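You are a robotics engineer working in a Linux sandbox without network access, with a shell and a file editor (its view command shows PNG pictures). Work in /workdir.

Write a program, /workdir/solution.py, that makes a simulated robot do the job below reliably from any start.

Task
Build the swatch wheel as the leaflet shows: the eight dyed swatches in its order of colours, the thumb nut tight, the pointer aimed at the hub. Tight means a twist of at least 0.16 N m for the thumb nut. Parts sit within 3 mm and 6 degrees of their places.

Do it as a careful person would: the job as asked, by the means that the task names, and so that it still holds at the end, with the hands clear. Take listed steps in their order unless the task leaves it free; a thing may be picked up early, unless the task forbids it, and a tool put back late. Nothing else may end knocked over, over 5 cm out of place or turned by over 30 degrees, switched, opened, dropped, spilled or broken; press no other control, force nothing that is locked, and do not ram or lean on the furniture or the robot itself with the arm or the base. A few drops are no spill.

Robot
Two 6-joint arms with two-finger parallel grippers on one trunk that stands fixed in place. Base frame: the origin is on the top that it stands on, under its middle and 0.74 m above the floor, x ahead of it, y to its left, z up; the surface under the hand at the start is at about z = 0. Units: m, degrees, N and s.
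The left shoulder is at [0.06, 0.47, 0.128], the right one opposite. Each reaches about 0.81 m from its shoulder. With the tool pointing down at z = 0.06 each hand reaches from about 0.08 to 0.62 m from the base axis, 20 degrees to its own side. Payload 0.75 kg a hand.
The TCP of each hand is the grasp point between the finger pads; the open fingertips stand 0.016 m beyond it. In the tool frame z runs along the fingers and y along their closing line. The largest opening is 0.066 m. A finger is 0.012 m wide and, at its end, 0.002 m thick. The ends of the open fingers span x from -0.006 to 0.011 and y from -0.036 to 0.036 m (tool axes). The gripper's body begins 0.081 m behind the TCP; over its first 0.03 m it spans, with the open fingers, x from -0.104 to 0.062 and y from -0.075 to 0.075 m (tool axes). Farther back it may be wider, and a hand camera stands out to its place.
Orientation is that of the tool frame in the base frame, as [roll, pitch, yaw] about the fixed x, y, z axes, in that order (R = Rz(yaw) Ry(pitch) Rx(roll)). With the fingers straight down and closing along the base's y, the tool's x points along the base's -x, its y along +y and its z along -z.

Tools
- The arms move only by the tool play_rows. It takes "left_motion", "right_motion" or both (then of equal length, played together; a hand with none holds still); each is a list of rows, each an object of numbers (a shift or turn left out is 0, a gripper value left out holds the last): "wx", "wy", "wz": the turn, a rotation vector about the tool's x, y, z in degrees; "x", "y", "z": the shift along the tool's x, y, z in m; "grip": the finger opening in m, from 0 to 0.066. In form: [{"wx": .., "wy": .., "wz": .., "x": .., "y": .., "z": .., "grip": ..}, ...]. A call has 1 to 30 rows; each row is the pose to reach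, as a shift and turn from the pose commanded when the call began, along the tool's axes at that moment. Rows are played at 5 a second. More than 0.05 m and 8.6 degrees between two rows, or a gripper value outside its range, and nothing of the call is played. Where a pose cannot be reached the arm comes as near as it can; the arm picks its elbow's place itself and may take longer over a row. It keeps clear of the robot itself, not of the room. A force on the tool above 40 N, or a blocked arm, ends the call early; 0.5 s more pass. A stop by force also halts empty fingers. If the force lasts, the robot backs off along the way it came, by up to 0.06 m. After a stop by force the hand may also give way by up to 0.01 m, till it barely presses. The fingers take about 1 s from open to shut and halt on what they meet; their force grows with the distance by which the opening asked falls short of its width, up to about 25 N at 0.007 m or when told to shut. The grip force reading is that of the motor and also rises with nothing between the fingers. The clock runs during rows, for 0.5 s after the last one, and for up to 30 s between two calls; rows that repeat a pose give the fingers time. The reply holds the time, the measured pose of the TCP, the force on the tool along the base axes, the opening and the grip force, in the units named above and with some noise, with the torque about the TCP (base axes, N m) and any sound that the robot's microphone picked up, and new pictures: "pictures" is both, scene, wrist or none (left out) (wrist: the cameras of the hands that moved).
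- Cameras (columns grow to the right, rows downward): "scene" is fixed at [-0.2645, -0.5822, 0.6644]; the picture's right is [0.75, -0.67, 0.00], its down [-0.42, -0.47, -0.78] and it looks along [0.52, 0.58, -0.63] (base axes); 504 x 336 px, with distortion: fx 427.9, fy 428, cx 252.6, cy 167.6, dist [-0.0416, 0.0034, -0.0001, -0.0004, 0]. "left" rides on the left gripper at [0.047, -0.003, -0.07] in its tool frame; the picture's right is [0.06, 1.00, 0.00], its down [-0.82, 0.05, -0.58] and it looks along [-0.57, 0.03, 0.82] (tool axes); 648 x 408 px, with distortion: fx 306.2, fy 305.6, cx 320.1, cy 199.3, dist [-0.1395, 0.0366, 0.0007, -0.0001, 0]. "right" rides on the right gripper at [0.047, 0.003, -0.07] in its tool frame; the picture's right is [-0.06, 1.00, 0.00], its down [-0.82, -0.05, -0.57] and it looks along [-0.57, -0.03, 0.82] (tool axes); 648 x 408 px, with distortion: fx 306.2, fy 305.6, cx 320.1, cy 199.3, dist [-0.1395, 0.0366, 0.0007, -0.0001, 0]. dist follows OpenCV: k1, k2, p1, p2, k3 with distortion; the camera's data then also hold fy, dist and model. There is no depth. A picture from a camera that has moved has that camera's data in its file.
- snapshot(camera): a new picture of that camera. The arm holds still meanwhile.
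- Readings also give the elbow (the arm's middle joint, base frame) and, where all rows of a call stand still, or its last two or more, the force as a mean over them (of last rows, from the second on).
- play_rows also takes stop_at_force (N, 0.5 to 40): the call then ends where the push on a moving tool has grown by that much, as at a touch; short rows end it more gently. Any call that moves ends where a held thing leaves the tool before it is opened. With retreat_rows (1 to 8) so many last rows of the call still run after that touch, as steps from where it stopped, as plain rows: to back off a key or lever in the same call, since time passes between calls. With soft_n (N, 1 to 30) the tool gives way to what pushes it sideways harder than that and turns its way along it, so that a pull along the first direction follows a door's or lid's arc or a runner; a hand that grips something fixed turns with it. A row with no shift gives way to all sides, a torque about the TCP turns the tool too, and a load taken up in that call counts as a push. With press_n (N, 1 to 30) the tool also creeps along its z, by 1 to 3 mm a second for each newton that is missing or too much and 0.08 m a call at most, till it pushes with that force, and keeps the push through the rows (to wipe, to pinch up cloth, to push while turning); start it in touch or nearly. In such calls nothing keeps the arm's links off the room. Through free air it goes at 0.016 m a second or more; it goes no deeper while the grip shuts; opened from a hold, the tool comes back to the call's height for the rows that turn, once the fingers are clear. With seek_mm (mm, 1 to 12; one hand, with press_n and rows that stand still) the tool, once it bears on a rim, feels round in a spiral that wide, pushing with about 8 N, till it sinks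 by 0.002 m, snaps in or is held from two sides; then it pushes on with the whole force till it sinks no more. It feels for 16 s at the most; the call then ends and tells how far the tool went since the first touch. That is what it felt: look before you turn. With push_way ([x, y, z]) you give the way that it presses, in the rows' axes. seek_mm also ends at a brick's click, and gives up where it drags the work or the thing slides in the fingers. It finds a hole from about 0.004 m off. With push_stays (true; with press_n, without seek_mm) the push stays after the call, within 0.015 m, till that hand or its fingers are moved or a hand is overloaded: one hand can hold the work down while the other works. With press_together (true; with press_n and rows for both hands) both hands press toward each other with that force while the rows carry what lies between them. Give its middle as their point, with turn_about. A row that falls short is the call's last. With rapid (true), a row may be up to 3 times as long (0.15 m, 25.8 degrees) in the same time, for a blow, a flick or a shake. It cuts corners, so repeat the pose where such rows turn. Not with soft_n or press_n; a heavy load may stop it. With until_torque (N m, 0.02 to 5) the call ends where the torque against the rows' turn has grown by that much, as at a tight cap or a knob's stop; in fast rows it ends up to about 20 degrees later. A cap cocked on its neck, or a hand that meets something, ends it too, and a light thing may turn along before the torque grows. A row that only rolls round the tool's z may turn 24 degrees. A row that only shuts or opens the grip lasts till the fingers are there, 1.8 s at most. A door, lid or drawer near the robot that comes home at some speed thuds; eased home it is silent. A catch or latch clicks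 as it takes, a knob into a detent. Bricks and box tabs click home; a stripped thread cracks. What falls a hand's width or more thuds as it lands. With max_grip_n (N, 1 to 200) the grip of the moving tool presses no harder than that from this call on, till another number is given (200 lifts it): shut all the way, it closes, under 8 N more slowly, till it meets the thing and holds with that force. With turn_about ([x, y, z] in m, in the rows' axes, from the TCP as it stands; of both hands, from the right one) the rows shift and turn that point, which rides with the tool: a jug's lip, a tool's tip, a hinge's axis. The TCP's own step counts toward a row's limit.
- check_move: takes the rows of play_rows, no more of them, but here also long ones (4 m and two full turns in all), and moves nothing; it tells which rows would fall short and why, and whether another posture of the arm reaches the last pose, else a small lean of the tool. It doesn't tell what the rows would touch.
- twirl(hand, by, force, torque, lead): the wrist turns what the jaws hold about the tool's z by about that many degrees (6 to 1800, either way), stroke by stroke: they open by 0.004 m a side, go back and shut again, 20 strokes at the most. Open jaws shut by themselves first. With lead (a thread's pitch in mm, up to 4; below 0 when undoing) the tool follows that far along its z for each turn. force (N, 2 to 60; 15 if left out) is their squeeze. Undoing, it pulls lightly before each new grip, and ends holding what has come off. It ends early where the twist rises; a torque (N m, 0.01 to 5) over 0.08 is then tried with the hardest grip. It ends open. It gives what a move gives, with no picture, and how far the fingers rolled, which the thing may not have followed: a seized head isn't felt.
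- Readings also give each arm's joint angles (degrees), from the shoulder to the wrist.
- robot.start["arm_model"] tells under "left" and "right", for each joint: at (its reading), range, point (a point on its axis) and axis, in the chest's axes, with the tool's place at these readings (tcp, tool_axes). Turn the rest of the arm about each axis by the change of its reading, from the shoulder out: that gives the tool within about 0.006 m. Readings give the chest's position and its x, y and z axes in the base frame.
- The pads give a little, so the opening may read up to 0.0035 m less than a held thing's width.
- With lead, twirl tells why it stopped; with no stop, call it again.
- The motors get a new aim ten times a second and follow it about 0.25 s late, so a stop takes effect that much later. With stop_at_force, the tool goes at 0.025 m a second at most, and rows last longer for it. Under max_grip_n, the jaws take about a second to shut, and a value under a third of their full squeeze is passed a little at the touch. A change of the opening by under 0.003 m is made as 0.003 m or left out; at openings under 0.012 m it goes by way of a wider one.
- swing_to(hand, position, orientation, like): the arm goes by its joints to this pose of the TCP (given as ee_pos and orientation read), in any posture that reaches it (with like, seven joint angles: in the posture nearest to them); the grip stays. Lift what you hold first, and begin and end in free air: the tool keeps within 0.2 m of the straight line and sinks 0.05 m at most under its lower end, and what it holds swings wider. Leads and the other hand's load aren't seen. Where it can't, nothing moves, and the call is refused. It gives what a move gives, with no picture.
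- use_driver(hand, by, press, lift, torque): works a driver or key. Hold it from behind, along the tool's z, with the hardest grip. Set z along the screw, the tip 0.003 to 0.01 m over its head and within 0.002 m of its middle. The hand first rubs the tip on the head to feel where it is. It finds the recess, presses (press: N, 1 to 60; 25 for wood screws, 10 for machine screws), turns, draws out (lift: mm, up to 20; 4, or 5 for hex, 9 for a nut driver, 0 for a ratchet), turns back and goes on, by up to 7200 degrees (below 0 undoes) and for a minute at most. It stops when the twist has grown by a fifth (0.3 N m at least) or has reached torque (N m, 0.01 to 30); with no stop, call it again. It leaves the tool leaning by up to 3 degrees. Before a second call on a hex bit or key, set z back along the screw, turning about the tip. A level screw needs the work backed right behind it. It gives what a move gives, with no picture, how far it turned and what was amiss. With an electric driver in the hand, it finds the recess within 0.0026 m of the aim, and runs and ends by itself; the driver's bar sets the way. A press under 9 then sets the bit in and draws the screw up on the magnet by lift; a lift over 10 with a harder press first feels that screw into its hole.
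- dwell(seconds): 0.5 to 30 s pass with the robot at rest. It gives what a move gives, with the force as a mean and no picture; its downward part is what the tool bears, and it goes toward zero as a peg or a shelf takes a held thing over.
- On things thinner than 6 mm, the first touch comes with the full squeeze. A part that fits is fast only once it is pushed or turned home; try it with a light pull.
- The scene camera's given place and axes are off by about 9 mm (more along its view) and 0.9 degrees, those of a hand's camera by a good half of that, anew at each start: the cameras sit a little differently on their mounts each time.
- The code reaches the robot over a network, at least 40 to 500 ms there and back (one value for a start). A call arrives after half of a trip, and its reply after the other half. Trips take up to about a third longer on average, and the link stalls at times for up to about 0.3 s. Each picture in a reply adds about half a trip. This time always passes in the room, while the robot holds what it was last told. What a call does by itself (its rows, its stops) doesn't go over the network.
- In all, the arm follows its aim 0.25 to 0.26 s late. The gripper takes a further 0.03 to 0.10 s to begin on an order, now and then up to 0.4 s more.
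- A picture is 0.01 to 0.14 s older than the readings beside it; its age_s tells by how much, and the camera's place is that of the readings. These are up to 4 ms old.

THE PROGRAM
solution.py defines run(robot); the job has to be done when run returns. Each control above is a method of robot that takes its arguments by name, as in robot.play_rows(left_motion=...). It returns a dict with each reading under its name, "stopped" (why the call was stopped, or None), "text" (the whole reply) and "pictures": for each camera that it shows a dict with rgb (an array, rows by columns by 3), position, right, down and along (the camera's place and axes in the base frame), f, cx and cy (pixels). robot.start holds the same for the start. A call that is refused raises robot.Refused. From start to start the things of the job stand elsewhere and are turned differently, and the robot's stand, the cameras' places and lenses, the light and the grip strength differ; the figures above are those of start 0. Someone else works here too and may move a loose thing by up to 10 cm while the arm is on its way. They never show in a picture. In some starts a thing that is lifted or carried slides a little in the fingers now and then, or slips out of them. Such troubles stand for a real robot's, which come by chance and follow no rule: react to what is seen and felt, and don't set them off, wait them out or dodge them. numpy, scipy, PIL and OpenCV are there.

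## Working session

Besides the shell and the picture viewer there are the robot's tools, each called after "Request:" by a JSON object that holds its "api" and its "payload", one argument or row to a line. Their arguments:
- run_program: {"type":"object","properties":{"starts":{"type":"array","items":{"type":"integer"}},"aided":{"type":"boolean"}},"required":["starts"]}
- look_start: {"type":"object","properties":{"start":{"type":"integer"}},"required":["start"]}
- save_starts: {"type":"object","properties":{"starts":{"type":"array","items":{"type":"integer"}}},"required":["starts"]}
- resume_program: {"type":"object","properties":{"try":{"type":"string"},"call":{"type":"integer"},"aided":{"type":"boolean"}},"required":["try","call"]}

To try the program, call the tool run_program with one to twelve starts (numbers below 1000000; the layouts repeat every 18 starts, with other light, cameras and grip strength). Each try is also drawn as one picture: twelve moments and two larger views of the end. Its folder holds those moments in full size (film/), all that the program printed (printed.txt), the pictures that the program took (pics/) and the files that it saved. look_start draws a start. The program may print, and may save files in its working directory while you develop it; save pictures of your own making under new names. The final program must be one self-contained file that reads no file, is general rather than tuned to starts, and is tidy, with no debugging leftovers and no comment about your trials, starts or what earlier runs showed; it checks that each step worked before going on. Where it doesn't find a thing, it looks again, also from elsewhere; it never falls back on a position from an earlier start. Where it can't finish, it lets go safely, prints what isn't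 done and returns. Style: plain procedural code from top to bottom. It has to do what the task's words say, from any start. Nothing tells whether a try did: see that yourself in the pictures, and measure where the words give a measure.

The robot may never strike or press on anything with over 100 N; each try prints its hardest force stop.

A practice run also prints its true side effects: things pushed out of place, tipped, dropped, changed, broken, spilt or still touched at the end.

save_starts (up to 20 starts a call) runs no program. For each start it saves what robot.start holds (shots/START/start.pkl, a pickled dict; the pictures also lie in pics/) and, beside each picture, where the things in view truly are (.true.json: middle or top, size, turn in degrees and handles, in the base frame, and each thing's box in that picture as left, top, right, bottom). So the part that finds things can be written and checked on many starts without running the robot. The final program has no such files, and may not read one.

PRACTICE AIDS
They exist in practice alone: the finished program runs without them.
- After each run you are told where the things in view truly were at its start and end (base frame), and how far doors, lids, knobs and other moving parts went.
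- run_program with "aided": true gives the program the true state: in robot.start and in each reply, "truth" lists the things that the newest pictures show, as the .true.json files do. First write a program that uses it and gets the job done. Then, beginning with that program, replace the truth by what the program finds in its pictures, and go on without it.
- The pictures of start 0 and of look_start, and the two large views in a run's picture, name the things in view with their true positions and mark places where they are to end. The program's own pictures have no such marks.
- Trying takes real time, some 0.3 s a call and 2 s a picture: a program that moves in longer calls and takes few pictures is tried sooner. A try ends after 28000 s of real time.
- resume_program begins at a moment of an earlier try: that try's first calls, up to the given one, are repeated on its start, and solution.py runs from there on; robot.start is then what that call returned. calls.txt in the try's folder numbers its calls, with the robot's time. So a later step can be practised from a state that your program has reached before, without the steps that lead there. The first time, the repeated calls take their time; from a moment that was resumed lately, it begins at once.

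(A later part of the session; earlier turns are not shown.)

```bash
cd /workdir; cat src/a_geo.py src/b_shapes.py src/c_edge.py
```

```text
import cv2
import numpy as np
from scipy.optimize import least_squares
from scipy.spatial import ConvexHull
from scipy.spatial.transform import Rotation

# ---------------------------------------------------------------- poses (4 x 4, metres, radians)

DEG = np.pi / 180
UP = np.array([0.0, 0.0, 1.0])


def pose(place=(0, 0, 0), axes=None):
    T = np.eye(4)
    T[:3, 3] = place
    if axes is not None:
        T[:3, :3] = axes
    return T


def turn(vector):
    return cv2.Rodrigues(np.asarray(vector, float))[0]


def turn_of(axes):
    return Rotation.from_matrix(axes[:3, :3]).as_rotvec()


def flat(x, y, z, yaw=0.0):
    return pose((x, y, z), turn((0, 0, yaw)))


def inv(T):
    return pose(-T[:3, :3].T @ T[:3, 3], T[:3, :3].T)


def carry(T, points):
    return np.asarray(points) @ T[:3, :3].T + T[:3, 3]


def nudge(T, step):
    """Shifts a pose by step[:3] and turns it about its own origin by step[3:], in outer axes."""
    return pose(T[:3, 3] + step[:3], turn(step[3:]) @ T[:3, :3])


def offset(T, origin):
    """The step that nudges origin to T."""
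    return np.r_[T[:3, 3] - origin[:3, 3], turn_of(T[:3, :3] @ origin[:3, :3].T)]


def yaw_of(T):
    return np.arctan2(T[1, 0], T[0, 0])


def tilt_of(T):
    return np.arccos(np.clip(T[2, 2], -1, 1))


def wrap(angle, period=2 * np.pi):
    return (angle + period / 2) % period - period / 2


def norm(v):
    return np.linalg.norm(v, axis=-1)


def unit(v):
    return v / (norm(v)[..., None] + 1e-12)


def heading(angle):
    return np.stack([np.cos(angle), np.sin(angle), np.zeros_like(angle)], -1)


# ---------------------------------------------------------------- the kit

TABLE, BOARD = 0.0, 0.009
POCKET_RADIUS, SOCKET_RADIUS, AXLE_TOP = 0.063, 0.118, 0.097
# Pockets counter-clockwise from the pointer, as the leaflet shows from above, in the order of its steps 4 and 5.
POCKET = {'green': 5, 'yellow': 6, 'orange': 7, 'red': 0, 'pink': 1, 'purple': 2, 'blue': 3, 'teal': 4}
# Height of each part's underside over that of the stand, once it is in its place.
SEAT = {'collar': 0.016, 'wheel': 0.036, 'swatch': 0.043, 'cover': 0.061, 'spacer': 0.079, 'nut': 0.089,
        'pointer': 0.008}
PARTS = ['stand', 'collar', 'wheel', *POCKET, 'cover', 'spacer', 'nut', 'pointer']


def kind_of(name):
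    return 'swatch' if name in POCKET else name


def circle(radius, corners=48, phase=0.0):
    return heading(phase + np.arange(corners) * 2 * np.pi / corners)[:, :2] * radius


def box(x0, x1, half):
    return np.array([(x0, -half), (x1, -half), (x1, half), (x0, half)])


def wedge(inner, outer, margin):
    """An eighth of a disc with a flat inner end, its sides set in by the margin."""
    corner = inner * np.tan(np.pi / 8) - margin / np.cos(np.pi / 8)
    end = np.pi / 8 - np.arcsin(margin / outer)
    return np.r_[[(inner, -corner)], heading(np.linspace(-end, end, 9))[:, :2] * outer, [(inner, corner)]]


def edge(a, b, left, right, faces, smooth=False, step=0.003):
    """Rows of (point, tangent, normals and numbers of the faces left and right, seen only as a contour)."""
    a, b = np.asarray(a, float), np.asarray(b, float)
    count = max(1, round(float(norm(b - a)) / step))
    points = a + (b - a) * ((np.arange(count) + 0.5) / count)[:, None]
    return np.c_[points, np.tile(np.r_[unit(b - a), left, right, faces, smooth], (count, 1))]


def prism(outline, z0, z1, top, side, step=0.003):
    """The edges of an upright prism; a face numbered -1 is not sought."""
    ahead = np.roll(outline, -1, 0)
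    out = np.cross(np.c_[unit(ahead - outline), np.zeros(len(outline))], UP)
    smooth = (out * np.roll(out, 1, 0)).sum(1) > 0.95
    sides = np.where(side < 0, side, side + 10 * np.cumsum(~smooth))
    rows = []
    for i, (a, b) in enumerate(zip(outline, ahead)):
        rows.append(edge((*a, z1), (*b, z1), UP, out[i], (top, sides[i]), step=step))
        if side >= 0:
            rows.append(edge((*a, z0), (*a, z1), out[i - 1], out[i], (sides[i - 1], sides[i]), smooth[i], step))
            rows.append(edge((*b, z0), (*a, z0), -UP, out[i], (9, sides[i]), step=step))
    return np.vstack(rows)


def recess(outline, z, top, step=0.003):
    return prism(outline[::-1], z, z, top, -1, step)


def hull(points):
    return np.unique(ConvexHull(points).equations.round(7), axis=0)


def shape_of(edges, blocks):
    """A shape: its edges, and upright blocks (outline, bottom, top) that fill it."""
    corners = [np.array([(*p, z) for p in outline for z in (z0, z1)]) for outline, z0, z1 in blocks]
    every, edges = np.vstack(corners), np.vstack(edges)
    rough = edges[np.unique((edges[:, :3] / 0.004).round(), axis=0, return_index=True)[1], :3]
    return {'edges': edges, 'rough': np.r_[rough, every], 'solids': [hull(c) for c in corners], 'corners': every,
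            'radius': norm(every[:, :2]).max(), 'height': every[:, 2].max()}


def ring(radius, height, bore):
    return shape_of([prism(circle(radius), 0, height, 0, 1), recess(circle(bore, 24), height, 0)],
                    [(circle(radius, 24), 0, height)])


def kit():
    socket = box(0.1022, 0.1339, 0.0159)
    axle = prism(circle(0.005, 32), 0.026, 0.081, -1, 4)
    pockets = [wedge(0.0349, 0.0909, 0.001) @ turn((0, 0, k * np.pi / 4))[:2, :2] for k in range(8)]
    swatch = wedge(0.0359, 0.0897, 0.0023) - (POCKET_RADIUS, 0)
    post = box(-0.007, 0.007, 0.007)
    blade = np.array([(7, -7), (7, 7), (-12, 7), (-35, 0.4), (-35, -0.4), (-12, -7)]) * 0.001
    return {
        'stand': shape_of(
            [prism(circle(0.070, 96), 0, 0.0118, 7, 1), prism(circle(0.066, 96), 0, 0.0159, 0, -1),
             prism(socket, 0, 0.0256, 2, 3), recess(box(0.1095, 0.1265, 0.0085), 0.0256, 2), axle[axle[:, 14] > 0],
             edge((0.072, -0.0159, 0.0117), (0.102, -0.0159, 0.0117), UP, (0, -1, 0), (6, 3)),
             edge((0.102, 0.0159, 0.0117), (0.072, 0.0159, 0.0117), UP, (0, 1, 0), (6, 3))],
            [(circle(0.070), 0, 0.0118), (circle(0.066, 24), 0, 0.0159), (socket, 0, 0.0256),
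             (box(0, 0.1339, 0.0159), 0, 0.0117), (circle(0.005, 8), 0, AXLE_TOP)]),
        'collar': ring(0.020, 0.0197, 0.0053),
        'wheel': shape_of(
            [prism(circle(0.0978, 96), 0, 0.0131, 0, 1), prism(circle(0.0158), 0.0068, 0.025, 2, 3),
             recess(circle(0.0055, 24), 0.025, 2), recess(circle(0.0337, 8, np.pi / 8), 0.0118, 0, 0.005),
             *[recess(pocket, 0.0118, 0, 0.005) for pocket in pockets]],
            [(circle(0.098), 0, 0.0118), (circle(0.0158, 16), 0, 0.025)]),
        'swatch': shape_of([prism(swatch, 0.0016, 0.0172, 0, 1)], [(swatch, 0, 0.0172)]),
        'cover': shape_of(
            [prism(circle(0.0429, 72), 0, 0.0047, 0, 1), prism(circle(0.0177), 0.0047, 0.0173, 2, 3),
             recess(circle(0.0054, 24), 0.0173, 2)],
            [(circle(0.0429, 24), 0, 0.0047), (circle(0.0177, 24), 0, 0.0173)]),
        'spacer': ring(0.01105, 0.0096, 0.00645),
        'nut': shape_of([prism(circle(0.0157), 0.0045, 0.0165, 0, 1), recess(circle(0.00525, 24), 0.0163, 0)],
                        [(circle(0.0157, 24), 0.0045, 0.0165), (circle(0.008, 12), 0, 0.0045)]),
        'pointer': shape_of(
            [prism(post, 0, 0.065, -1, 1, 0.002), prism(blade, 0.065, 0.0665, 0, -1, 0.002),
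             *[edge((*b, 0.065), (*a, 0.065), -UP, UP * 0, (2, -1), step=0.002) for a, b in zip(blade[1:], np.roll(blade, -1, 0)[1:])]],
            [(post, 0, 0.065), (blade, 0.065, 0.0665)]),
    }


def finger(side):
    """The finger on one side of the tool, with its inner face at y = 0."""
    tip = np.array([(-1.05, 0, 15.65), (8.93, 0, 15.65), (8.93, 1.62, 15.65), (-1.05, 1.62, 15.65)])
    root = np.array([(-12.05, 3.02, -15), (15.04, 3.02, -15), (15.04, 15.11, -15), (-12.05, 15.11, -15)])
    bulge = np.array([(x, y, z) for x in (-15, 30) for y in (4, 40) for z in (-42, -70)])
    tip, root, bulge = (part[::side] * (0.001, 0.001 * side, 0.001) for part in (tip, root, bulge))
    out = [unit(np.cross(tip[(i + 1) % 4] - tip[i], tip[i] - root[i])) for i in range(4)]
    edges = [edge(tip[i], tip[(i + 1) % 4], UP, out[i], (0, 0), True, 0.001) for i in range(4)]
    edges += [edge(root[i], tip[i], out[i - 1], out[i], (0, 0), True, 0.002) for i in range(4)]
    return {'edges': np.vstack(edges), 'solids': [hull(np.r_[tip, tip + 2.7 * (root - tip)]), hull(bulge)]}


SHAPE = kit()
FINGER = {side: finger(side) for side in (1, -1)}


# ---------------------------------------------------------------- fitting shapes to pictures

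def project(view, points):
    """Pixels of points that are given in the camera's axes."""
    k1, k2, p1, p2, k3 = view['dist']
    z = np.maximum(points[..., 2], 1e-3)
    x, y = points[..., 0] / z, points[..., 1] / z
    r2 = np.minimum(x * x + y * y, 3.0)
    k = 1 + r2 * (k1 + r2 * (k2 + r2 * k3))
    return np.stack([(x * k + 2 * p1 * x * y + p2 * (r2 + 2 * x * x)) * view['f'] + view['cx'],
                     (y * k + 2 * p2 * x * y + p1 * (r2 + 2 * y * y)) * view['fy'] + view['cy']], -1)


def rays(view, pixels):
    """Directions in the base frame in which pixels look."""
    lens = np.array([[view['f'], 0, view['cx']], [0, view['fy'], view['cy']], [0, 0, 1]])
    xy = cv2.undistortPoints(np.asarray(pixels, float).reshape(-1, 1, 2), lens, view['dist'])[:, 0]
    return np.c_[xy, np.ones(len(xy))] @ view['camera'][:3, :3].T


def on_level(view, pixels, z):
    way, eye = rays(view, pixels), view['camera'][:3, 3]
    return eye + way * ((z - eye[2]) / np.minimum(way[:, 2], -1e-3))[:, None]


def inside(view, pixels, margin=3):
    rows, columns = view['rgb'].shape[:2]
    return ((pixels > margin) & (pixels < (columns - 1 - margin, rows - 1 - margin))).all(-1)


def sample(image, pixels):
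    grid = np.asarray(pixels, np.float32)
    out = cv2.remap(image, grid.reshape(len(grid), -1, 2), None, cv2.INTER_LINEAR,
                    borderMode=cv2.BORDER_REPLICATE)
    return out.reshape(grid.shape[:-1] + image.shape[2:])


def hidden(points, eye, planes, grow):
    """Which points have a convex solid, grown by that much, between them and the eye."""
    depth = points @ planes[:, :3].T + planes[:, 3] - grow
    rate = (eye - points) @ planes[:, :3].T
    t = -depth / np.where(np.abs(rate) < 1e-12, 1e-12, rate)
    enter = np.where(rate < 0, t, 0).max(1)
    leave = np.where(rate >= 0, t, 1).min(1)
    return np.maximum(enter, 0) < np.minimum(leave, 1)


def in_sight(view, points, others):
    """Which points (base frame) lie in the picture and behind neither a finger nor one of the others."""
    local = carry(inv(view['camera']), points)
    seen = (local[:, 2] > 0.02) & inside(view, project(view, local), view.get('margin', 3))
    for shape, T, grow in view['blinds'] + [(shape, T, 0.001) for shape, T in others]:
        back = inv(T)
        eye, near = carry(back, view['camera'][:3, 3]), carry(back, points)
        for planes in shape['solids']:
            seen[seen] = ~hidden(near[seen], eye, planes, grow)
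    return seen


def visible_edges(view, shape, T, others):
    """Rows of (point, tangent, way into the face that is seen, number of that face, row in the shape)."""
    rows = shape['edges']
    eye = carry(inv(T), view['camera'][:3, 3])
    point, tangent, left, right = rows[:, 0:3], rows[:, 3:6], rows[:, 6:9], rows[:, 9:12]
    sight = unit(eye - point)
    on_left, on_right = (sight * left).sum(1), (sight * right).sum(1)
    smooth = rows[:, 14] > 0
    take_left = np.where(smooth, on_left > 0, on_left > 0.04)
    use = np.where(smooth, on_left * on_right < 0, take_left | (on_right > 0.04))
    use &= np.abs((sight * tangent).sum(1)) < 0.95
    for planes in shape['solids']:
        use[use] = ~hidden(point[use], eye, planes, -0.0003)
    use[use] = in_sight(view, carry(T, point[use]), others)
    inward = np.where(take_left[:, None], np.cross(left, tangent), np.cross(tangent, right))
    face = np.where(take_left, rows[:, 12], rows[:, 13])
    return np.c_[point, tangent, inward, face, np.arange(len(rows))][use & (face >= 0)]


def edge_pixels(view, edges, T):
    """Where the edges fall in the picture, and their normals there, pointing away from the face."""
    M = inv(view['camera']) @ T
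    at = project(view, carry(M, edges[:, :3]))
    along = unit(project(view, carry(M, edges[:, :3] + 1e-4 * edges[:, 3:6])) - at)
    normal = along[:, ::-1] * (1, -1)
    into = project(view, carry(M, edges[:, :3] + 1e-4 * edges[:, 6:9])) - at
    return at, normal * np.where((normal * into).sum(1) > 0, -1, 1)[:, None]


def match_edges(view, edges, T, reach):
    """Seeks each edge within reach pixels, where the colour of its face ends. Gives pixel, normal, contrast."""
    at, normal = edge_pixels(view, edges, T)
    steps = np.arange(-reach - 3, reach + 3.01, 0.5)
    line = at[:, None] + steps[:, None] * normal[:, None]
    side = (normal[:, ::-1] * (1, -1))[:, None]
    colour = (sample(view['soft'], line + side) + sample(view['soft'], line) + sample(view['soft'], line - side)) / 3
    within = sample(view['soft'], at - normal * min(2 + reach / 3, 5))
    own = np.zeros_like(within)
    for face in np.unique(edges[:, 9]):
        own[edges[:, 9] == face] = np.median(within[edges[:, 9] == face], 0)
    own += (within - own) * min(2 / reach, 0.7)
    change = colour[:, 4:] - colour[:, :-4]
    strength = norm(change)
    leaving = norm(colour[:, 8:] - own[:, None]) - norm(colour[:, :-8] - own[:, None]) > 0
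    middle, before, after = strength[:, 2:-2], strength[:, 1:-3], strength[:, 3:-1]
    steps = steps[4:-4]
    score = np.sqrt(middle) * (leaving & (middle >= before) & (middle >= after)) * np.exp(-(steps / reach) ** 2)
    best, row = score.argmax(1), np.arange(len(at))
    a, b, c = before[row, best], middle[row, best], after[row, best]
    shift = steps[best] + 0.5 * np.clip(0.5 * (a - c) / np.minimum(a - 2 * b + c, -1e-6), -0.5, 0.5)
    return at + shift[:, None] * normal, normal, np.where(score[row, best] > 0, b, 0)


def edge_errors(view, points, T, pixels, normal):
    """Distances in pixels from the points to their edges, and how these change with a nudge of T."""
    back = inv(view['camera'])
    world = carry(T, points)
    local = carry(back, world)
    at = project(view, local)
    slope = np.stack([((project(view, local + 1e-5 * axis) - at) * normal).sum(1) / 1e-5
                      for axis in back[:3, :3].T], 1)
    return ((at - pixels) * normal).sum(1), np.c_[slope, np.cross(world - T[:3, 3], slope)]


def fit(views, shape, guess, doubt, others=(), reaches=(10, 7, 5, 3, 2)):
    """Moves a shape from a guess, known to within doubt (a sigma for each part of a nudge), onto its edges.

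    Gives its pose, the share of its edges in sight that were found, their count, and what they tell of the pose.
    """
    T, prior = guess, np.diag(np.asarray(doubt, float) ** -2)
    for reach in reaches:
        sights = [(view, visible_edges(view, shape, T, others)) for view in views]
        matches = [(view, edges[:, :3], *match_edges(view, edges, T, reach)) for view, edges in sights if len(edges) > 11]
        if not matches:
            return {'pose': T, 'share': 0.0, 'count': 0, 'weight': np.zeros((6, 6))}
        contrast = np.concatenate([match[4] for match in matches])
        # Shadow blurs the edges on which a thing stands.
        trust = np.clip((contrast - 4) / 20, 0, 1) * np.concatenate([np.where(m[1][:, 2] < 1e-4, 0.4, 1) for m in matches])
        for _ in range(3):
            errors = [edge_errors(view, points, T, pixels, normal) for view, points, pixels, normal, _ in matches]
            error, slope = map(np.concatenate, zip(*errors))
            weighed = slope.T * trust / (1 + (4 * error / reach) ** 2) * (2 / reach) ** 2
            T = nudge(T, -np.linalg.solve(weighed @ slope + prior, weighed @ error + prior @ offset(T, guess)))
    found = (np.abs(error) < 1.2) * np.clip((contrast - 4) / 8, 0, 1)
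    return {'pose': T, 'share': found.mean(), 'count': len(found), 'weight': weighed @ slope}
```

```bash
cd /workdir; cat src/d_arm.py src/e_room.py src/f_cal.py
```

```text
# ---------------------------------------------------------------- the arms

HANDS = ('left', 'right')
OPEN = 0.066
UPPER_ARM, FOREARM, HAND = np.array([0.06, 0.0, 0.3]), 0.3, 0.2
JOINT_LOW = np.array([-100, -95, 24, -100, 15, -170]) * DEG
JOINT_HIGH = np.array([100, 66, 165, 100, 122, 170]) * DEG
# How far a joint stays behind its aim through friction, and how far it sags under the arm's weight.
FRICTION = np.array([0.2, 0.48, 0.48, 0.15, 0.16, 0.25]) * DEG
SAG_SHOULDER, SAG_ELBOW = 2.15 * DEG, 0.56 * DEG


def read_pose(reply, hand):
    axes = Rotation.from_euler('xyz', reply[hand + '_orientation'], degrees=True).as_matrix()
    return pose(reply[hand + '_ee_pos'], axes)


def linkage(arm, q):
    """The tool's pose at these joint angles, and a point and the axis of each joint."""
    waist = turn((0, 0, q[0]))
    elbow = arm['shoulder'] + waist @ turn((0, q[1], 0)) @ UPPER_ARM
    fore = waist @ turn((0, q[1] + q[2], 0))
    wrist = elbow + FOREARM * fore[:, 2]
    rolled = fore @ turn((0, 0, q[3]))
    axes = rolled @ turn((0, q[4], 0)) @ turn((0, 0, q[5]))
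    return (pose(wrist + HAND * axes[:, 2], axes),
            np.array([arm['shoulder'], arm['shoulder'], elbow, wrist, wrist, wrist]),
            np.array([UP, waist[:, 1], waist[:, 1], fore[:, 2], rolled[:, 1], axes[:, 2]]))


def jacobian(arm, q, point):
    _, points, axes = linkage(arm, q)
    return np.c_[np.cross(axes, point - points), axes].T


def joints_of(arm, T):
    """Joint angles, elbow up, for a pose as the motors read it; beyond the arm's reach the elbow is straight."""
    wrist = T[:3, 3] - HAND * T[:3, 2] - arm['shoulder']
    upper, span = norm(UPPER_ARM), norm(wrist)
    waist = np.arctan2(wrist[1], wrist[0])
    rise = np.arctan2(norm(wrist[:2]), wrist[2]) - np.arccos(
        np.clip((upper ** 2 + span ** 2 - FOREARM ** 2) / (2 * upper * span), -1, 1))
    fore = rise + np.arccos(np.clip((span ** 2 - upper ** 2 - FOREARM ** 2) / (2 * upper * FOREARM), -1, 1))
    M = (turn((0, 0, waist)) @ turn((0, fore, 0))).T @ T[:3, :3]
    shoulder = rise - np.arctan2(UPPER_ARM[0], UPPER_ARM[2])
    return np.array([waist, shoulder, fore - shoulder, np.arctan2(M[1, 2], M[0, 2]),
                     np.arccos(np.clip(M[2, 2], -1, 1)), np.arctan2(M[2, 1], -M[2, 0])])


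def footing(arm):
    """Carries poses of the arm as drawn to where its foot truly stands."""
    return nudge(pose(arm['shoulder']), arm['error'][6:12]) @ pose(-arm['shoulder'])


def true_pose(arm, q):
    return footing(arm) @ linkage(arm, q + arm['error'][:6])[0]


def joints_for(arm, T):
    """What the joints read when the tool is truly at T."""
    return joints_of(arm, inv(footing(arm)) @ T) - arm['error'][:6]


def slack(q):
    """How far the joints are from their nearest end; below 0 where they cannot be."""
    return min((q - JOINT_LOW).min(), (JOINT_HIGH - q).min())


def tool(arm):
    return true_pose(arm, arm['q'])


def sag(arm, q):
    reach = norm((linkage(arm, q)[1][3] - arm['shoulder'])[:2])
    return np.array([0, SAG_SHOULDER * reach, SAG_ELBOW, 0, 0, 0])


def take_in(job, reply):
    job['reply'] = reply
    for hand in HANDS:
        arm = job[hand]
        arm['q'], arm['gap'] = joints_of(arm, read_pose(reply, hand)), reply[hand + '_finger_gap']
        if arm['holds']:
            job['at'][arm['holds'][0]] = tool(arm) @ arm['holds'][1]
    return reply


def play(job, arm, aims, grip=None, **options):
    """Plays joint aims as rows; tells whether all were played."""
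    for first in range(0, len(aims), 30):
        rows, back = [], inv(linkage(arm, arm['aim'])[0])
        for aim in aims[first:first + 30]:
            step = back @ linkage(arm, aim)[0]
            rows.append(dict(zip(('x', 'y', 'z', 'wx', 'wy', 'wz'), map(float, np.r_[step[:3, 3], turn_of(step) / DEG]))))
            if grip is not None:
                rows[-1]['grip'] = float(np.clip(grip, 0, OPEN))
        reply = take_in(job, job['robot'].play_rows(**{arm['hand'] + '_motion': rows}, **options))
        if reply['stopped'] or 'out of reach' in reply['text']:
            arm['aim'], arm['aim known'] = arm['q'] - sag(arm, arm['q']), False
            return False
        arm['aim'] = aim
    return True


def follow(job, arm, path, speed=0.04, grip=None, **options):
    """Leads the joints through a path of angles, at most speed metres a row, aiming ahead of sag and friction."""
    aims, aim, q = [], arm['aim'], arm['q']
    for goal in path:
        way = np.sign(goal - q) * (np.abs(goal - q) > 0.02 * DEG)
        end = goal - sag(arm, goal) + way * FRICTION
        start = q - sag(arm, q) + way * FRICTION
        for count in range(1, 200):
            rows = [start + (end - start) * (i + 1) / count for i in range(count)]
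            poses = [linkage(arm, row)[0] for row in [aim] + rows]
            steps = np.array([offset(a, b) for a, b in zip(poses[1:], poses)])
            if (norm(steps[:, :3]).max() < 0.048 and norm(steps[:, 3:]).max() < 8.4 * DEG
                    and norm(true_pose(arm, goal)[:3, 3] - true_pose(arm, q)[:3, 3]) <= speed * count):
                break
        aims, aim, q = aims + rows, end, goal
    return play(job, arm, aims + [aim], grip, **options)


def slide(job, arm, goal, speed=0.02, grip=None, **options):
    """Takes the tool along a straight line."""
    start = tool(arm)
    step = offset(goal, start)
    count = int(np.ceil(max(norm(step[:3]) / speed, norm(step[3:]) / (7 * DEG)) + 1e-6))
    path = [joints_for(arm, nudge(start, step * (i + 1) / count)) for i in range(count)]
    return follow(job, arm, path, 0.045, grip, **options)


def trim(job, arm, goal, point=(0, 0, 0), across=0.0005, height=0.001, tilt=1.0 * DEG):
    """Brings a point of the tool to where it is with the tool at goal.

    The joints stick and jump, so as few as will do are moved, and one that stays stuck is led further ahead.
    """
    want, ahead = goal @ pose(point), np.zeros(6)
    scale = np.array([across, across, height, tilt, tilt, 0.7 * DEG])
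    for attempt in range(9):
        now = tool(arm) @ pose(point)
        error = offset(want, now) / scale
        if np.abs(error).max() < 1 + 0.1 * attempt:
            break
        J = jacobian(arm, arm['q'], now[:3, 3]) / scale[:, None]
        for free in ([3, 4, 5], [1, 3, 4, 5], [0, 1, 3, 4, 5], [0, 1, 2, 3, 4, 5]):
            step = np.zeros(6)
            step[free] = np.linalg.lstsq(J[:, free], error, rcond=None)[0]
            if np.abs(J @ step - error).max() < 0.8:
                break
        step[np.abs(J * step).max(0) < 0.5] = 0
        before, way = arm['q'], np.sign(step)
        follow(job, arm, [before + step + way * ahead])
        ahead = ((arm['q'] - before) * way < 0.35 * np.abs(step)) * (ahead + 0.3 * FRICTION + 0.05 * DEG)
    note('    trim', attempt, mm(offset(tool(arm) @ pose(point), want)))  #dev


def set_grip(job, arm, opening):
    play(job, arm, [arm['aim']] * 2, opening)


def roll_to(job, arm, angle, step, **options):
    """Turns the last joint alone, by at most step a row; gives the torque against it (N m) at the end."""
    by = angle - arm['q'][5]
    count = 1 + int(abs(by) / step)
    play(job, arm, [arm['aim'] + np.eye(6)[5] * by * min(row / count, 1) for row in range(1, count + 2)], **options)
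    return -np.sign(by) * np.dot(job['reply'][arm['hand'] + '_ft_torque'], tool(arm)[:3, 2])


def swing(job, arm, q):
    """Takes the arm to joint angles by the robot's own way, after which its aim is known exactly."""
    aim = q - sag(arm, q)
    T = linkage(arm, aim)[0]
    mirror = np.array([-1, 1, 1, -1, 1, -1]) if arm['hand'] == 'left' else 1
    take_in(job, job['robot'].swing_to(
        hand=arm['hand'], position=T[:3, 3].tolist(), like=np.insert(aim * mirror / DEG, 2, 0).tolist(),
        orientation=Rotation.from_matrix(T[:3, :3]).as_euler('xyz', degrees=True).tolist()))
    arm['aim'], arm['aim known'] = aim, True


def camera_pose(picture):
    axes = np.c_[picture['right'], picture['down'], picture['along']]
    return pose(picture['position'], Rotation.from_matrix(axes).as_matrix())


def aim_view(arm, view):
    """Sets a view's camera and the fingers that block it from what is known of the arm."""
    view['tool'] = true_pose(arm, view['q'])
    view['camera'] = view['tool'] @ nudge(arm['mount'], arm['error'][12:])
    view['blinds'] = [(FINGER[side], view['tool'] @ pose((0, side * view['gap'] / 2, 0)), 0.0012) for side in FINGER]
    return view


def look(job, arm):
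    return view_of(arm, job['robot'].snapshot(camera=arm['hand'])['pictures'][arm['hand']])


def view_of(arm, picture):
    arm['q'] = joints_of(arm, camera_pose(picture) @ inv(arm['mount']))
    view = dict(picture, hand=arm['hand'], q=arm['q'], gap=arm['gap'], seen={})
    view['dist'] = np.asarray(view['dist'], float)
    view['soft'] = cv2.GaussianBlur(view['rgb'].astype(np.float32), (0, 0), 0.7)
    return aim_view(arm, view)


def begin(robot):
    start = robot.start
    job = {'robot': robot, 'at': {}, 'placed': [], 'last seen': {}, 'tried': [], 'level': set(), 'board': flat(0.31, 0.04, 0)}
    for hand in HANDS:
        job[hand] = {'hand': hand, 'error': np.zeros(18), 'holds': None, 'aim known': False,
                     'shoulder': np.add(start['chest position'], start['arm_model'][hand]['point'][1]),
                     'mount': inv(read_pose(start, hand)) @ camera_pose(start['pictures'][hand])}
    take_in(job, start)
    return job


# ---------------------------------------------------------------- room to move

MAST = np.array([(*p, z) for z in np.arange(0, 0.3, 0.02) for p in circle(np.interp(z, (0.04, 0.06, 0.12), (0.05, 0.036, 0.022)), 12)])
BOARD_HALF = np.array([0.15, 0.43])
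FINGERTIP = 0.0157
HIGH = 0.19
SIGHT = unit(np.array([0.0, -0.22, 1.0]))


def cuboid(xs, ys, zs):
    return np.array([(x, y, z) for x in xs for y in ys for z in zs])


BODY = [cuboid((-0.104, 0.062), (-0.075, 0.075), (-0.081, -0.13)),
        cuboid((0.025, 0.07), (-0.025, 0.025), (-0.06, -0.1)), cuboid((-0.04, 0.04), (-0.04, 0.04), (-0.13, -0.24))]
JAW = np.r_[cuboid((-0.006, 0.011), (0, 0.002), (FINGERTIP,)), cuboid((-0.035, 0.03), (0, 0.042), (-0.081,))]
BODY_PLANES, JAW_PLANES = [hull(block) for block in BODY], hull(JAW)


def downward(azimuth, lean=0.0):
    """Tool axes with the fingers down and the camera's side toward the azimuth, leant about the closing line."""
    return turn((0, 0, azimuth)) @ np.diag([1.0, -1.0, -1.0]) @ turn((0, lean, 0))


def bearing(arm, point):
    return np.arctan2(*(point[:2] - arm['shoulder'][:2])[::-1])


def on_board(job, points):
    """How far points lie inside the board's outline."""
    return (BOARD_HALF - np.abs(carry(inv(job['board']), points)[..., :2])).min(-1)


def ground(job, points):
    return np.where(on_board(job, points) > -0.002, BOARD, TABLE)


def free_room(job, points):
    """How far points keep from the camera's mast and from the leaflet, which leans back behind the board."""
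    x, y, z = carry(inv(job['board']), points).T
    leaflet = np.maximum(BOARD_HALF[0] + 0.02 + 0.5 * z - x, np.abs(y - 0.02) - 0.25)
    return min(np.maximum(leaflet, z - 0.3).min(), norm(points[:, :2]).min() - 0.022)


def obstacles(job, *but):
    """Points on the edges of all parts but those named."""
    points = [carry(T, SHAPE[kind_of(name)]['rough']) for name, T in job['at'].items() if name not in but]
    return np.vstack(points + [MAST])


def clearance(job, T, opening, points):
    """The room left round the hand; the body's counts less, since it needs more."""
    local = carry(inv(T), points[norm(points - T[:3, 3]) < 0.25])
    jaw = np.c_[local[:, 0], np.abs(local[:, 1]) - opening / 2, local[:, 2]]
    body = carry(T, np.vstack(BODY))
    room = [free_room(job, body), body[:, 2].min() - BOARD]
    room += [(local @ planes[:, :3].T + planes[:, 3]).max(1).min(initial=1) for planes in BODY_PLANES]
    return min(min(room) - 0.006, (jaw @ JAW_PLANES[:, :3].T + JAW_PLANES[:, 3]).max(1).min(initial=1))


def raised(arm, q, height):
    """Joint angles with the tool at least that high, turned up and drawn in where the arm would fall short."""
    T = true_pose(arm, q)
    if T[2, 3] >= height:
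        return q
    out = heading(bearing(arm, T[:3, 3]))
    for back in np.arange(0, 0.1, 0.005):
        step = np.r_[(height - T[2, 3]) * UP - 0.5 * back * out, 5 * back * np.cross(out, UP)]
        lifted = joints_for(arm, nudge(T, step))
        if slack(lifted) > 0:
            break
    return np.clip(lifted, JOINT_LOW, JOINT_HIGH)


def route(arm, q, height, rolling):
    """Joint angles that lead up to a height and across to above q, the wrist rolling over that stretch of the way."""
    first, last = raised(arm, arm['q'], height), raised(arm, q, height)
    path = []
    for done in np.linspace(0, 1, 3 + int(np.abs(last - first).max() / 0.14)):
        path.append(raised(arm, first + (last - first) * np.r_[[done] * 5, np.interp(done, rolling, (0, 1))], height))
    return path


def room_along(job, arm, path):
    name, held = arm['holds'] or (None, None)
    points, room = obstacles(job, name), 1.0
    for T in (true_pose(arm, q) for q in path):
        room = min(room, clearance(job, T, arm['gap'], points))
        if name:
            corners = carry(T @ held, SHAPE[kind_of(name)]['corners'])
            middle = corners.mean(0)
            aside = norm((points - middle)[:, :2]) - norm((corners - middle)[:, :2]).max()
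            room = min(room, np.maximum(aside, corners[:, 2].min() - points[:, 2]).min())
    return room


def travel(job, arm, q, grip=None):
    """Takes the tool up, across and down to where the joints have these angles; a part is carried low."""
    if not arm['aim known']:
        swing(job, arm, raised(arm, np.clip(arm['q'], JOINT_LOW, JOINT_HIGH), tool(arm)[2, 3] + 0.02))
    best, room = None, -1
    for height in (0.09, 0.11, 0.13, 0.15, 0.17) * bool(arm['holds']) + (HIGH, HIGH + 0.04):
        for rolling in ((0, 1), (0.5, 1), (0, 0.5), (0.35, 0.65)):
            path = route(arm, q, height, rolling)
            gain = min(room_along(job, arm, path), 0.02) - room
            if gain > 0.002:
                best, room = path, room + gain
            if room >= 0.018:
                return follow(job, arm, best + [q], 0.04, grip)
    note('  tight travel', room)  #dev
    return follow(job, arm, best + [q], 0.04, grip)


def park(job, arm):
    """Folds the arm up over its own end of the table."""
    place = arm['shoulder'] * (1, 1.04, 0) + (0.27, 0, 0.27)
    q = joints_for(arm, pose(place, downward(np.pi, -20 * DEG)))
    if np.abs(q - arm['q']).max() > 3 * DEG:
        travel(job, arm, q)


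def make_way(job, arm):
    park(job, job['left' if arm['hand'] == 'right' else 'right'])


def viewpoint(job, arm, target, roll, distance):
    """Joint angles from which the hand's camera sees a point, with the wrist rolled about that far; or None."""
    way = bearing(arm, target)
    points = obstacles(job)
    for extra in (0, -0.3, 0.3, -0.6, 0.6):
        for lean in np.array([0, 10, 20, -10, 30, 40, 50]) * DEG:
            axes = turn(lean * np.cross(heading(way), UP)) @ downward(way + np.pi + roll + extra)
            T = pose(target - axes @ carry(arm['mount'], distance * SIGHT), axes)
            q = joints_for(arm, T)
            if slack(q) > 2 * DEG and T[2, 3] > 0.06 and clearance(job, T, OPEN, points) > 0.02:
                return q
    return None


def look_at(job, arm, target, roll, distance):
    q = viewpoint(job, arm, np.asarray(target, float), roll, distance)
    if q is None:
        return None
    make_way(job, arm)
    travel(job, arm, q, grip=OPEN)
    return look(job, arm)


# ---------------------------------------------------------------- calibration

# How far off the joints' readings, the arm's foot and the camera's seat on the hand may be.
ARM_DOUBT = np.r_[np.array([0.4, 0.4, 0.4, 1.5, 1.5, 1.5]) * DEG, [0.003] * 3, [0.35 * DEG] * 3,
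                  [0.005] * 3, [0.3 * DEG] * 3]
SIGHTING_DOUBT = np.array([0.0002] * 3 + [0.15 * DEG] * 3)


def find_mount(arm, views):
    """Finds how the camera sits on the hand from where the dark fingers stand in its pictures."""
    views = [dict(view, camera=arm['mount'], blinds=[]) for view in views]
    fingers = [(view, FINGER[side], pose((0, side * view['gap'] / 2, 0))) for view in views for side in FINGER]
    shifts = cuboid(*[np.arange(-13.5, 14, 1.5) * 0.001] * 3)
    score = 0
    for view, shape, T in fingers:
        edges = visible_edges(view, shape, T, [])[::2]
        normal, light = edge_pixels(view, edges, T)[1], view['soft'].max(2)
        at = project(view, carry(inv(arm['mount']), carry(T, edges[:, :3]) - shifts[:, None]))
        score += np.clip(sample(light, at + 4 * normal) - sample(light, at - 4 * normal), -40, 40).sum(1)
    step = np.r_[shifts[score.argmax()], 0, 0, 0]
    for reach in (10, 8, 6, 4, 3, 2, 2):
        weight = np.diag(ARM_DOUBT[12:] ** -2)
        pull = weight @ step
        for view, shape, T in fingers:
            view['camera'] = nudge(arm['mount'], step)
            edges = visible_edges(view, shape, T, [])
            pixels, normal, contrast = match_edges(view, edges, T, reach)
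            error, slope = edge_errors(view, edges[:, :3], T, pixels, normal)
            slope = -slope @ lever(view['camera'], T)
            weighed = slope.T * np.minimum(contrast / 25, 1) / (1 + (4 * error / reach) ** 2)
            weight, pull = weight + weighed @ slope, pull + weighed @ error
        step = step - np.linalg.solve(weight, pull)
    arm['error'][12:], arm['mount found'] = step, (step, weight)


def lever(origin, T):
    """Turns a nudge of origin into the nudge of a pose T that rides with it."""
    A = np.eye(6)
    A[:3, 3:] = np.cross(np.eye(3), T[:3, 3] - origin[:3, 3]).T
    return A


def record(view, name, found):
    """Keeps a fitted part with its view, in the camera's axes."""
    B = np.kron(np.eye(2), view['camera'][:3, :3])
    spread = np.linalg.inv(B.T @ found['weight'] @ B + np.eye(6)) * 2 + np.diag(SIGHTING_DOUBT ** 2)
    view['seen'][name] = (inv(view['camera']) @ found['pose'], np.linalg.inv(spread))


def adjust(job, views):
    """Solves for the errors of both arms and the poses of the parts that agree best with all sightings."""
    names = sorted({name for view in views for name in view['seen']})
    arms = {hand: 18 * i + np.arange(18) for i, hand in enumerate(HANDS)}
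    parts = {name: 36 + 6 * i + np.arange(6) for i, name in enumerate(names)}
    for loose in (1e4, 300, 30, 10, 10):
        terms = []
        for hand in HANDS:
            error, (mount, weight) = job[hand]['error'], job[hand]['mount found']
            terms.append((arms[hand][:12], np.eye(12), np.diag(ARM_DOUBT[:12] ** -2), error[:12]))
            terms.append((arms[hand][12:], np.eye(6), weight, error[12:] - mount))
        for name in names:
            T = job['at'][name]
            error = np.r_[T[2, 3] - BOARD, np.cross(UP, T[:3, 2])[:2]]
            weight = np.diag(np.array([0.0002, 0.1 * DEG, 0.1 * DEG]) ** -2) * (name == 'stand' or name in job['level'])
            terms.append((parts[name], np.eye(6)[2:5], weight, error))
            terms.append((parts[name], np.eye(6), np.eye(6), np.zeros(6)))
        for view in views:
            arm = job[view['hand']]
            camera = aim_view(arm, view)['camera']
            moved = [aim_view(dict(arm, error=arm['error'] + step), dict(view))['camera'] for step in np.eye(18) * 1e-5]
            slope = np.array([offset(other, camera) for other in moved]).T / 1e-5
            B = np.kron(np.eye(2), camera[:3, :3])
            for name, (local, weight) in view['seen'].items():
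                T, weight = camera @ local, B @ weight @ B.T
                spin = yaw_of(inv(T) @ job['at'][name])
                error = offset(T @ flat(0, 0, 0, spin * (abs(spin) > 15 * DEG)), job['at'][name])
                terms.append((np.r_[arms[view['hand']], parts[name]], np.c_[lever(camera, T) @ slope, -np.eye(6)],
                              weight / (1 + error @ weight @ error / (6 * loose)), error))
        H, g = np.zeros((36 + 6 * len(names),) * 2), np.zeros(36 + 6 * len(names))
        for where, slope, weight, error in terms:
            H[np.ix_(where, where)] += slope.T @ weight @ slope
            g[where] += slope.T @ weight @ error
        step = -np.linalg.solve(H, g)
        for hand in HANDS:
            job[hand]['error'] += step[arms[hand]]
        for name in names:
            job['at'][name] = nudge(job['at'][name], step[parts[name]])
    for view in views:
        aim_view(job[view['hand']], view)
```

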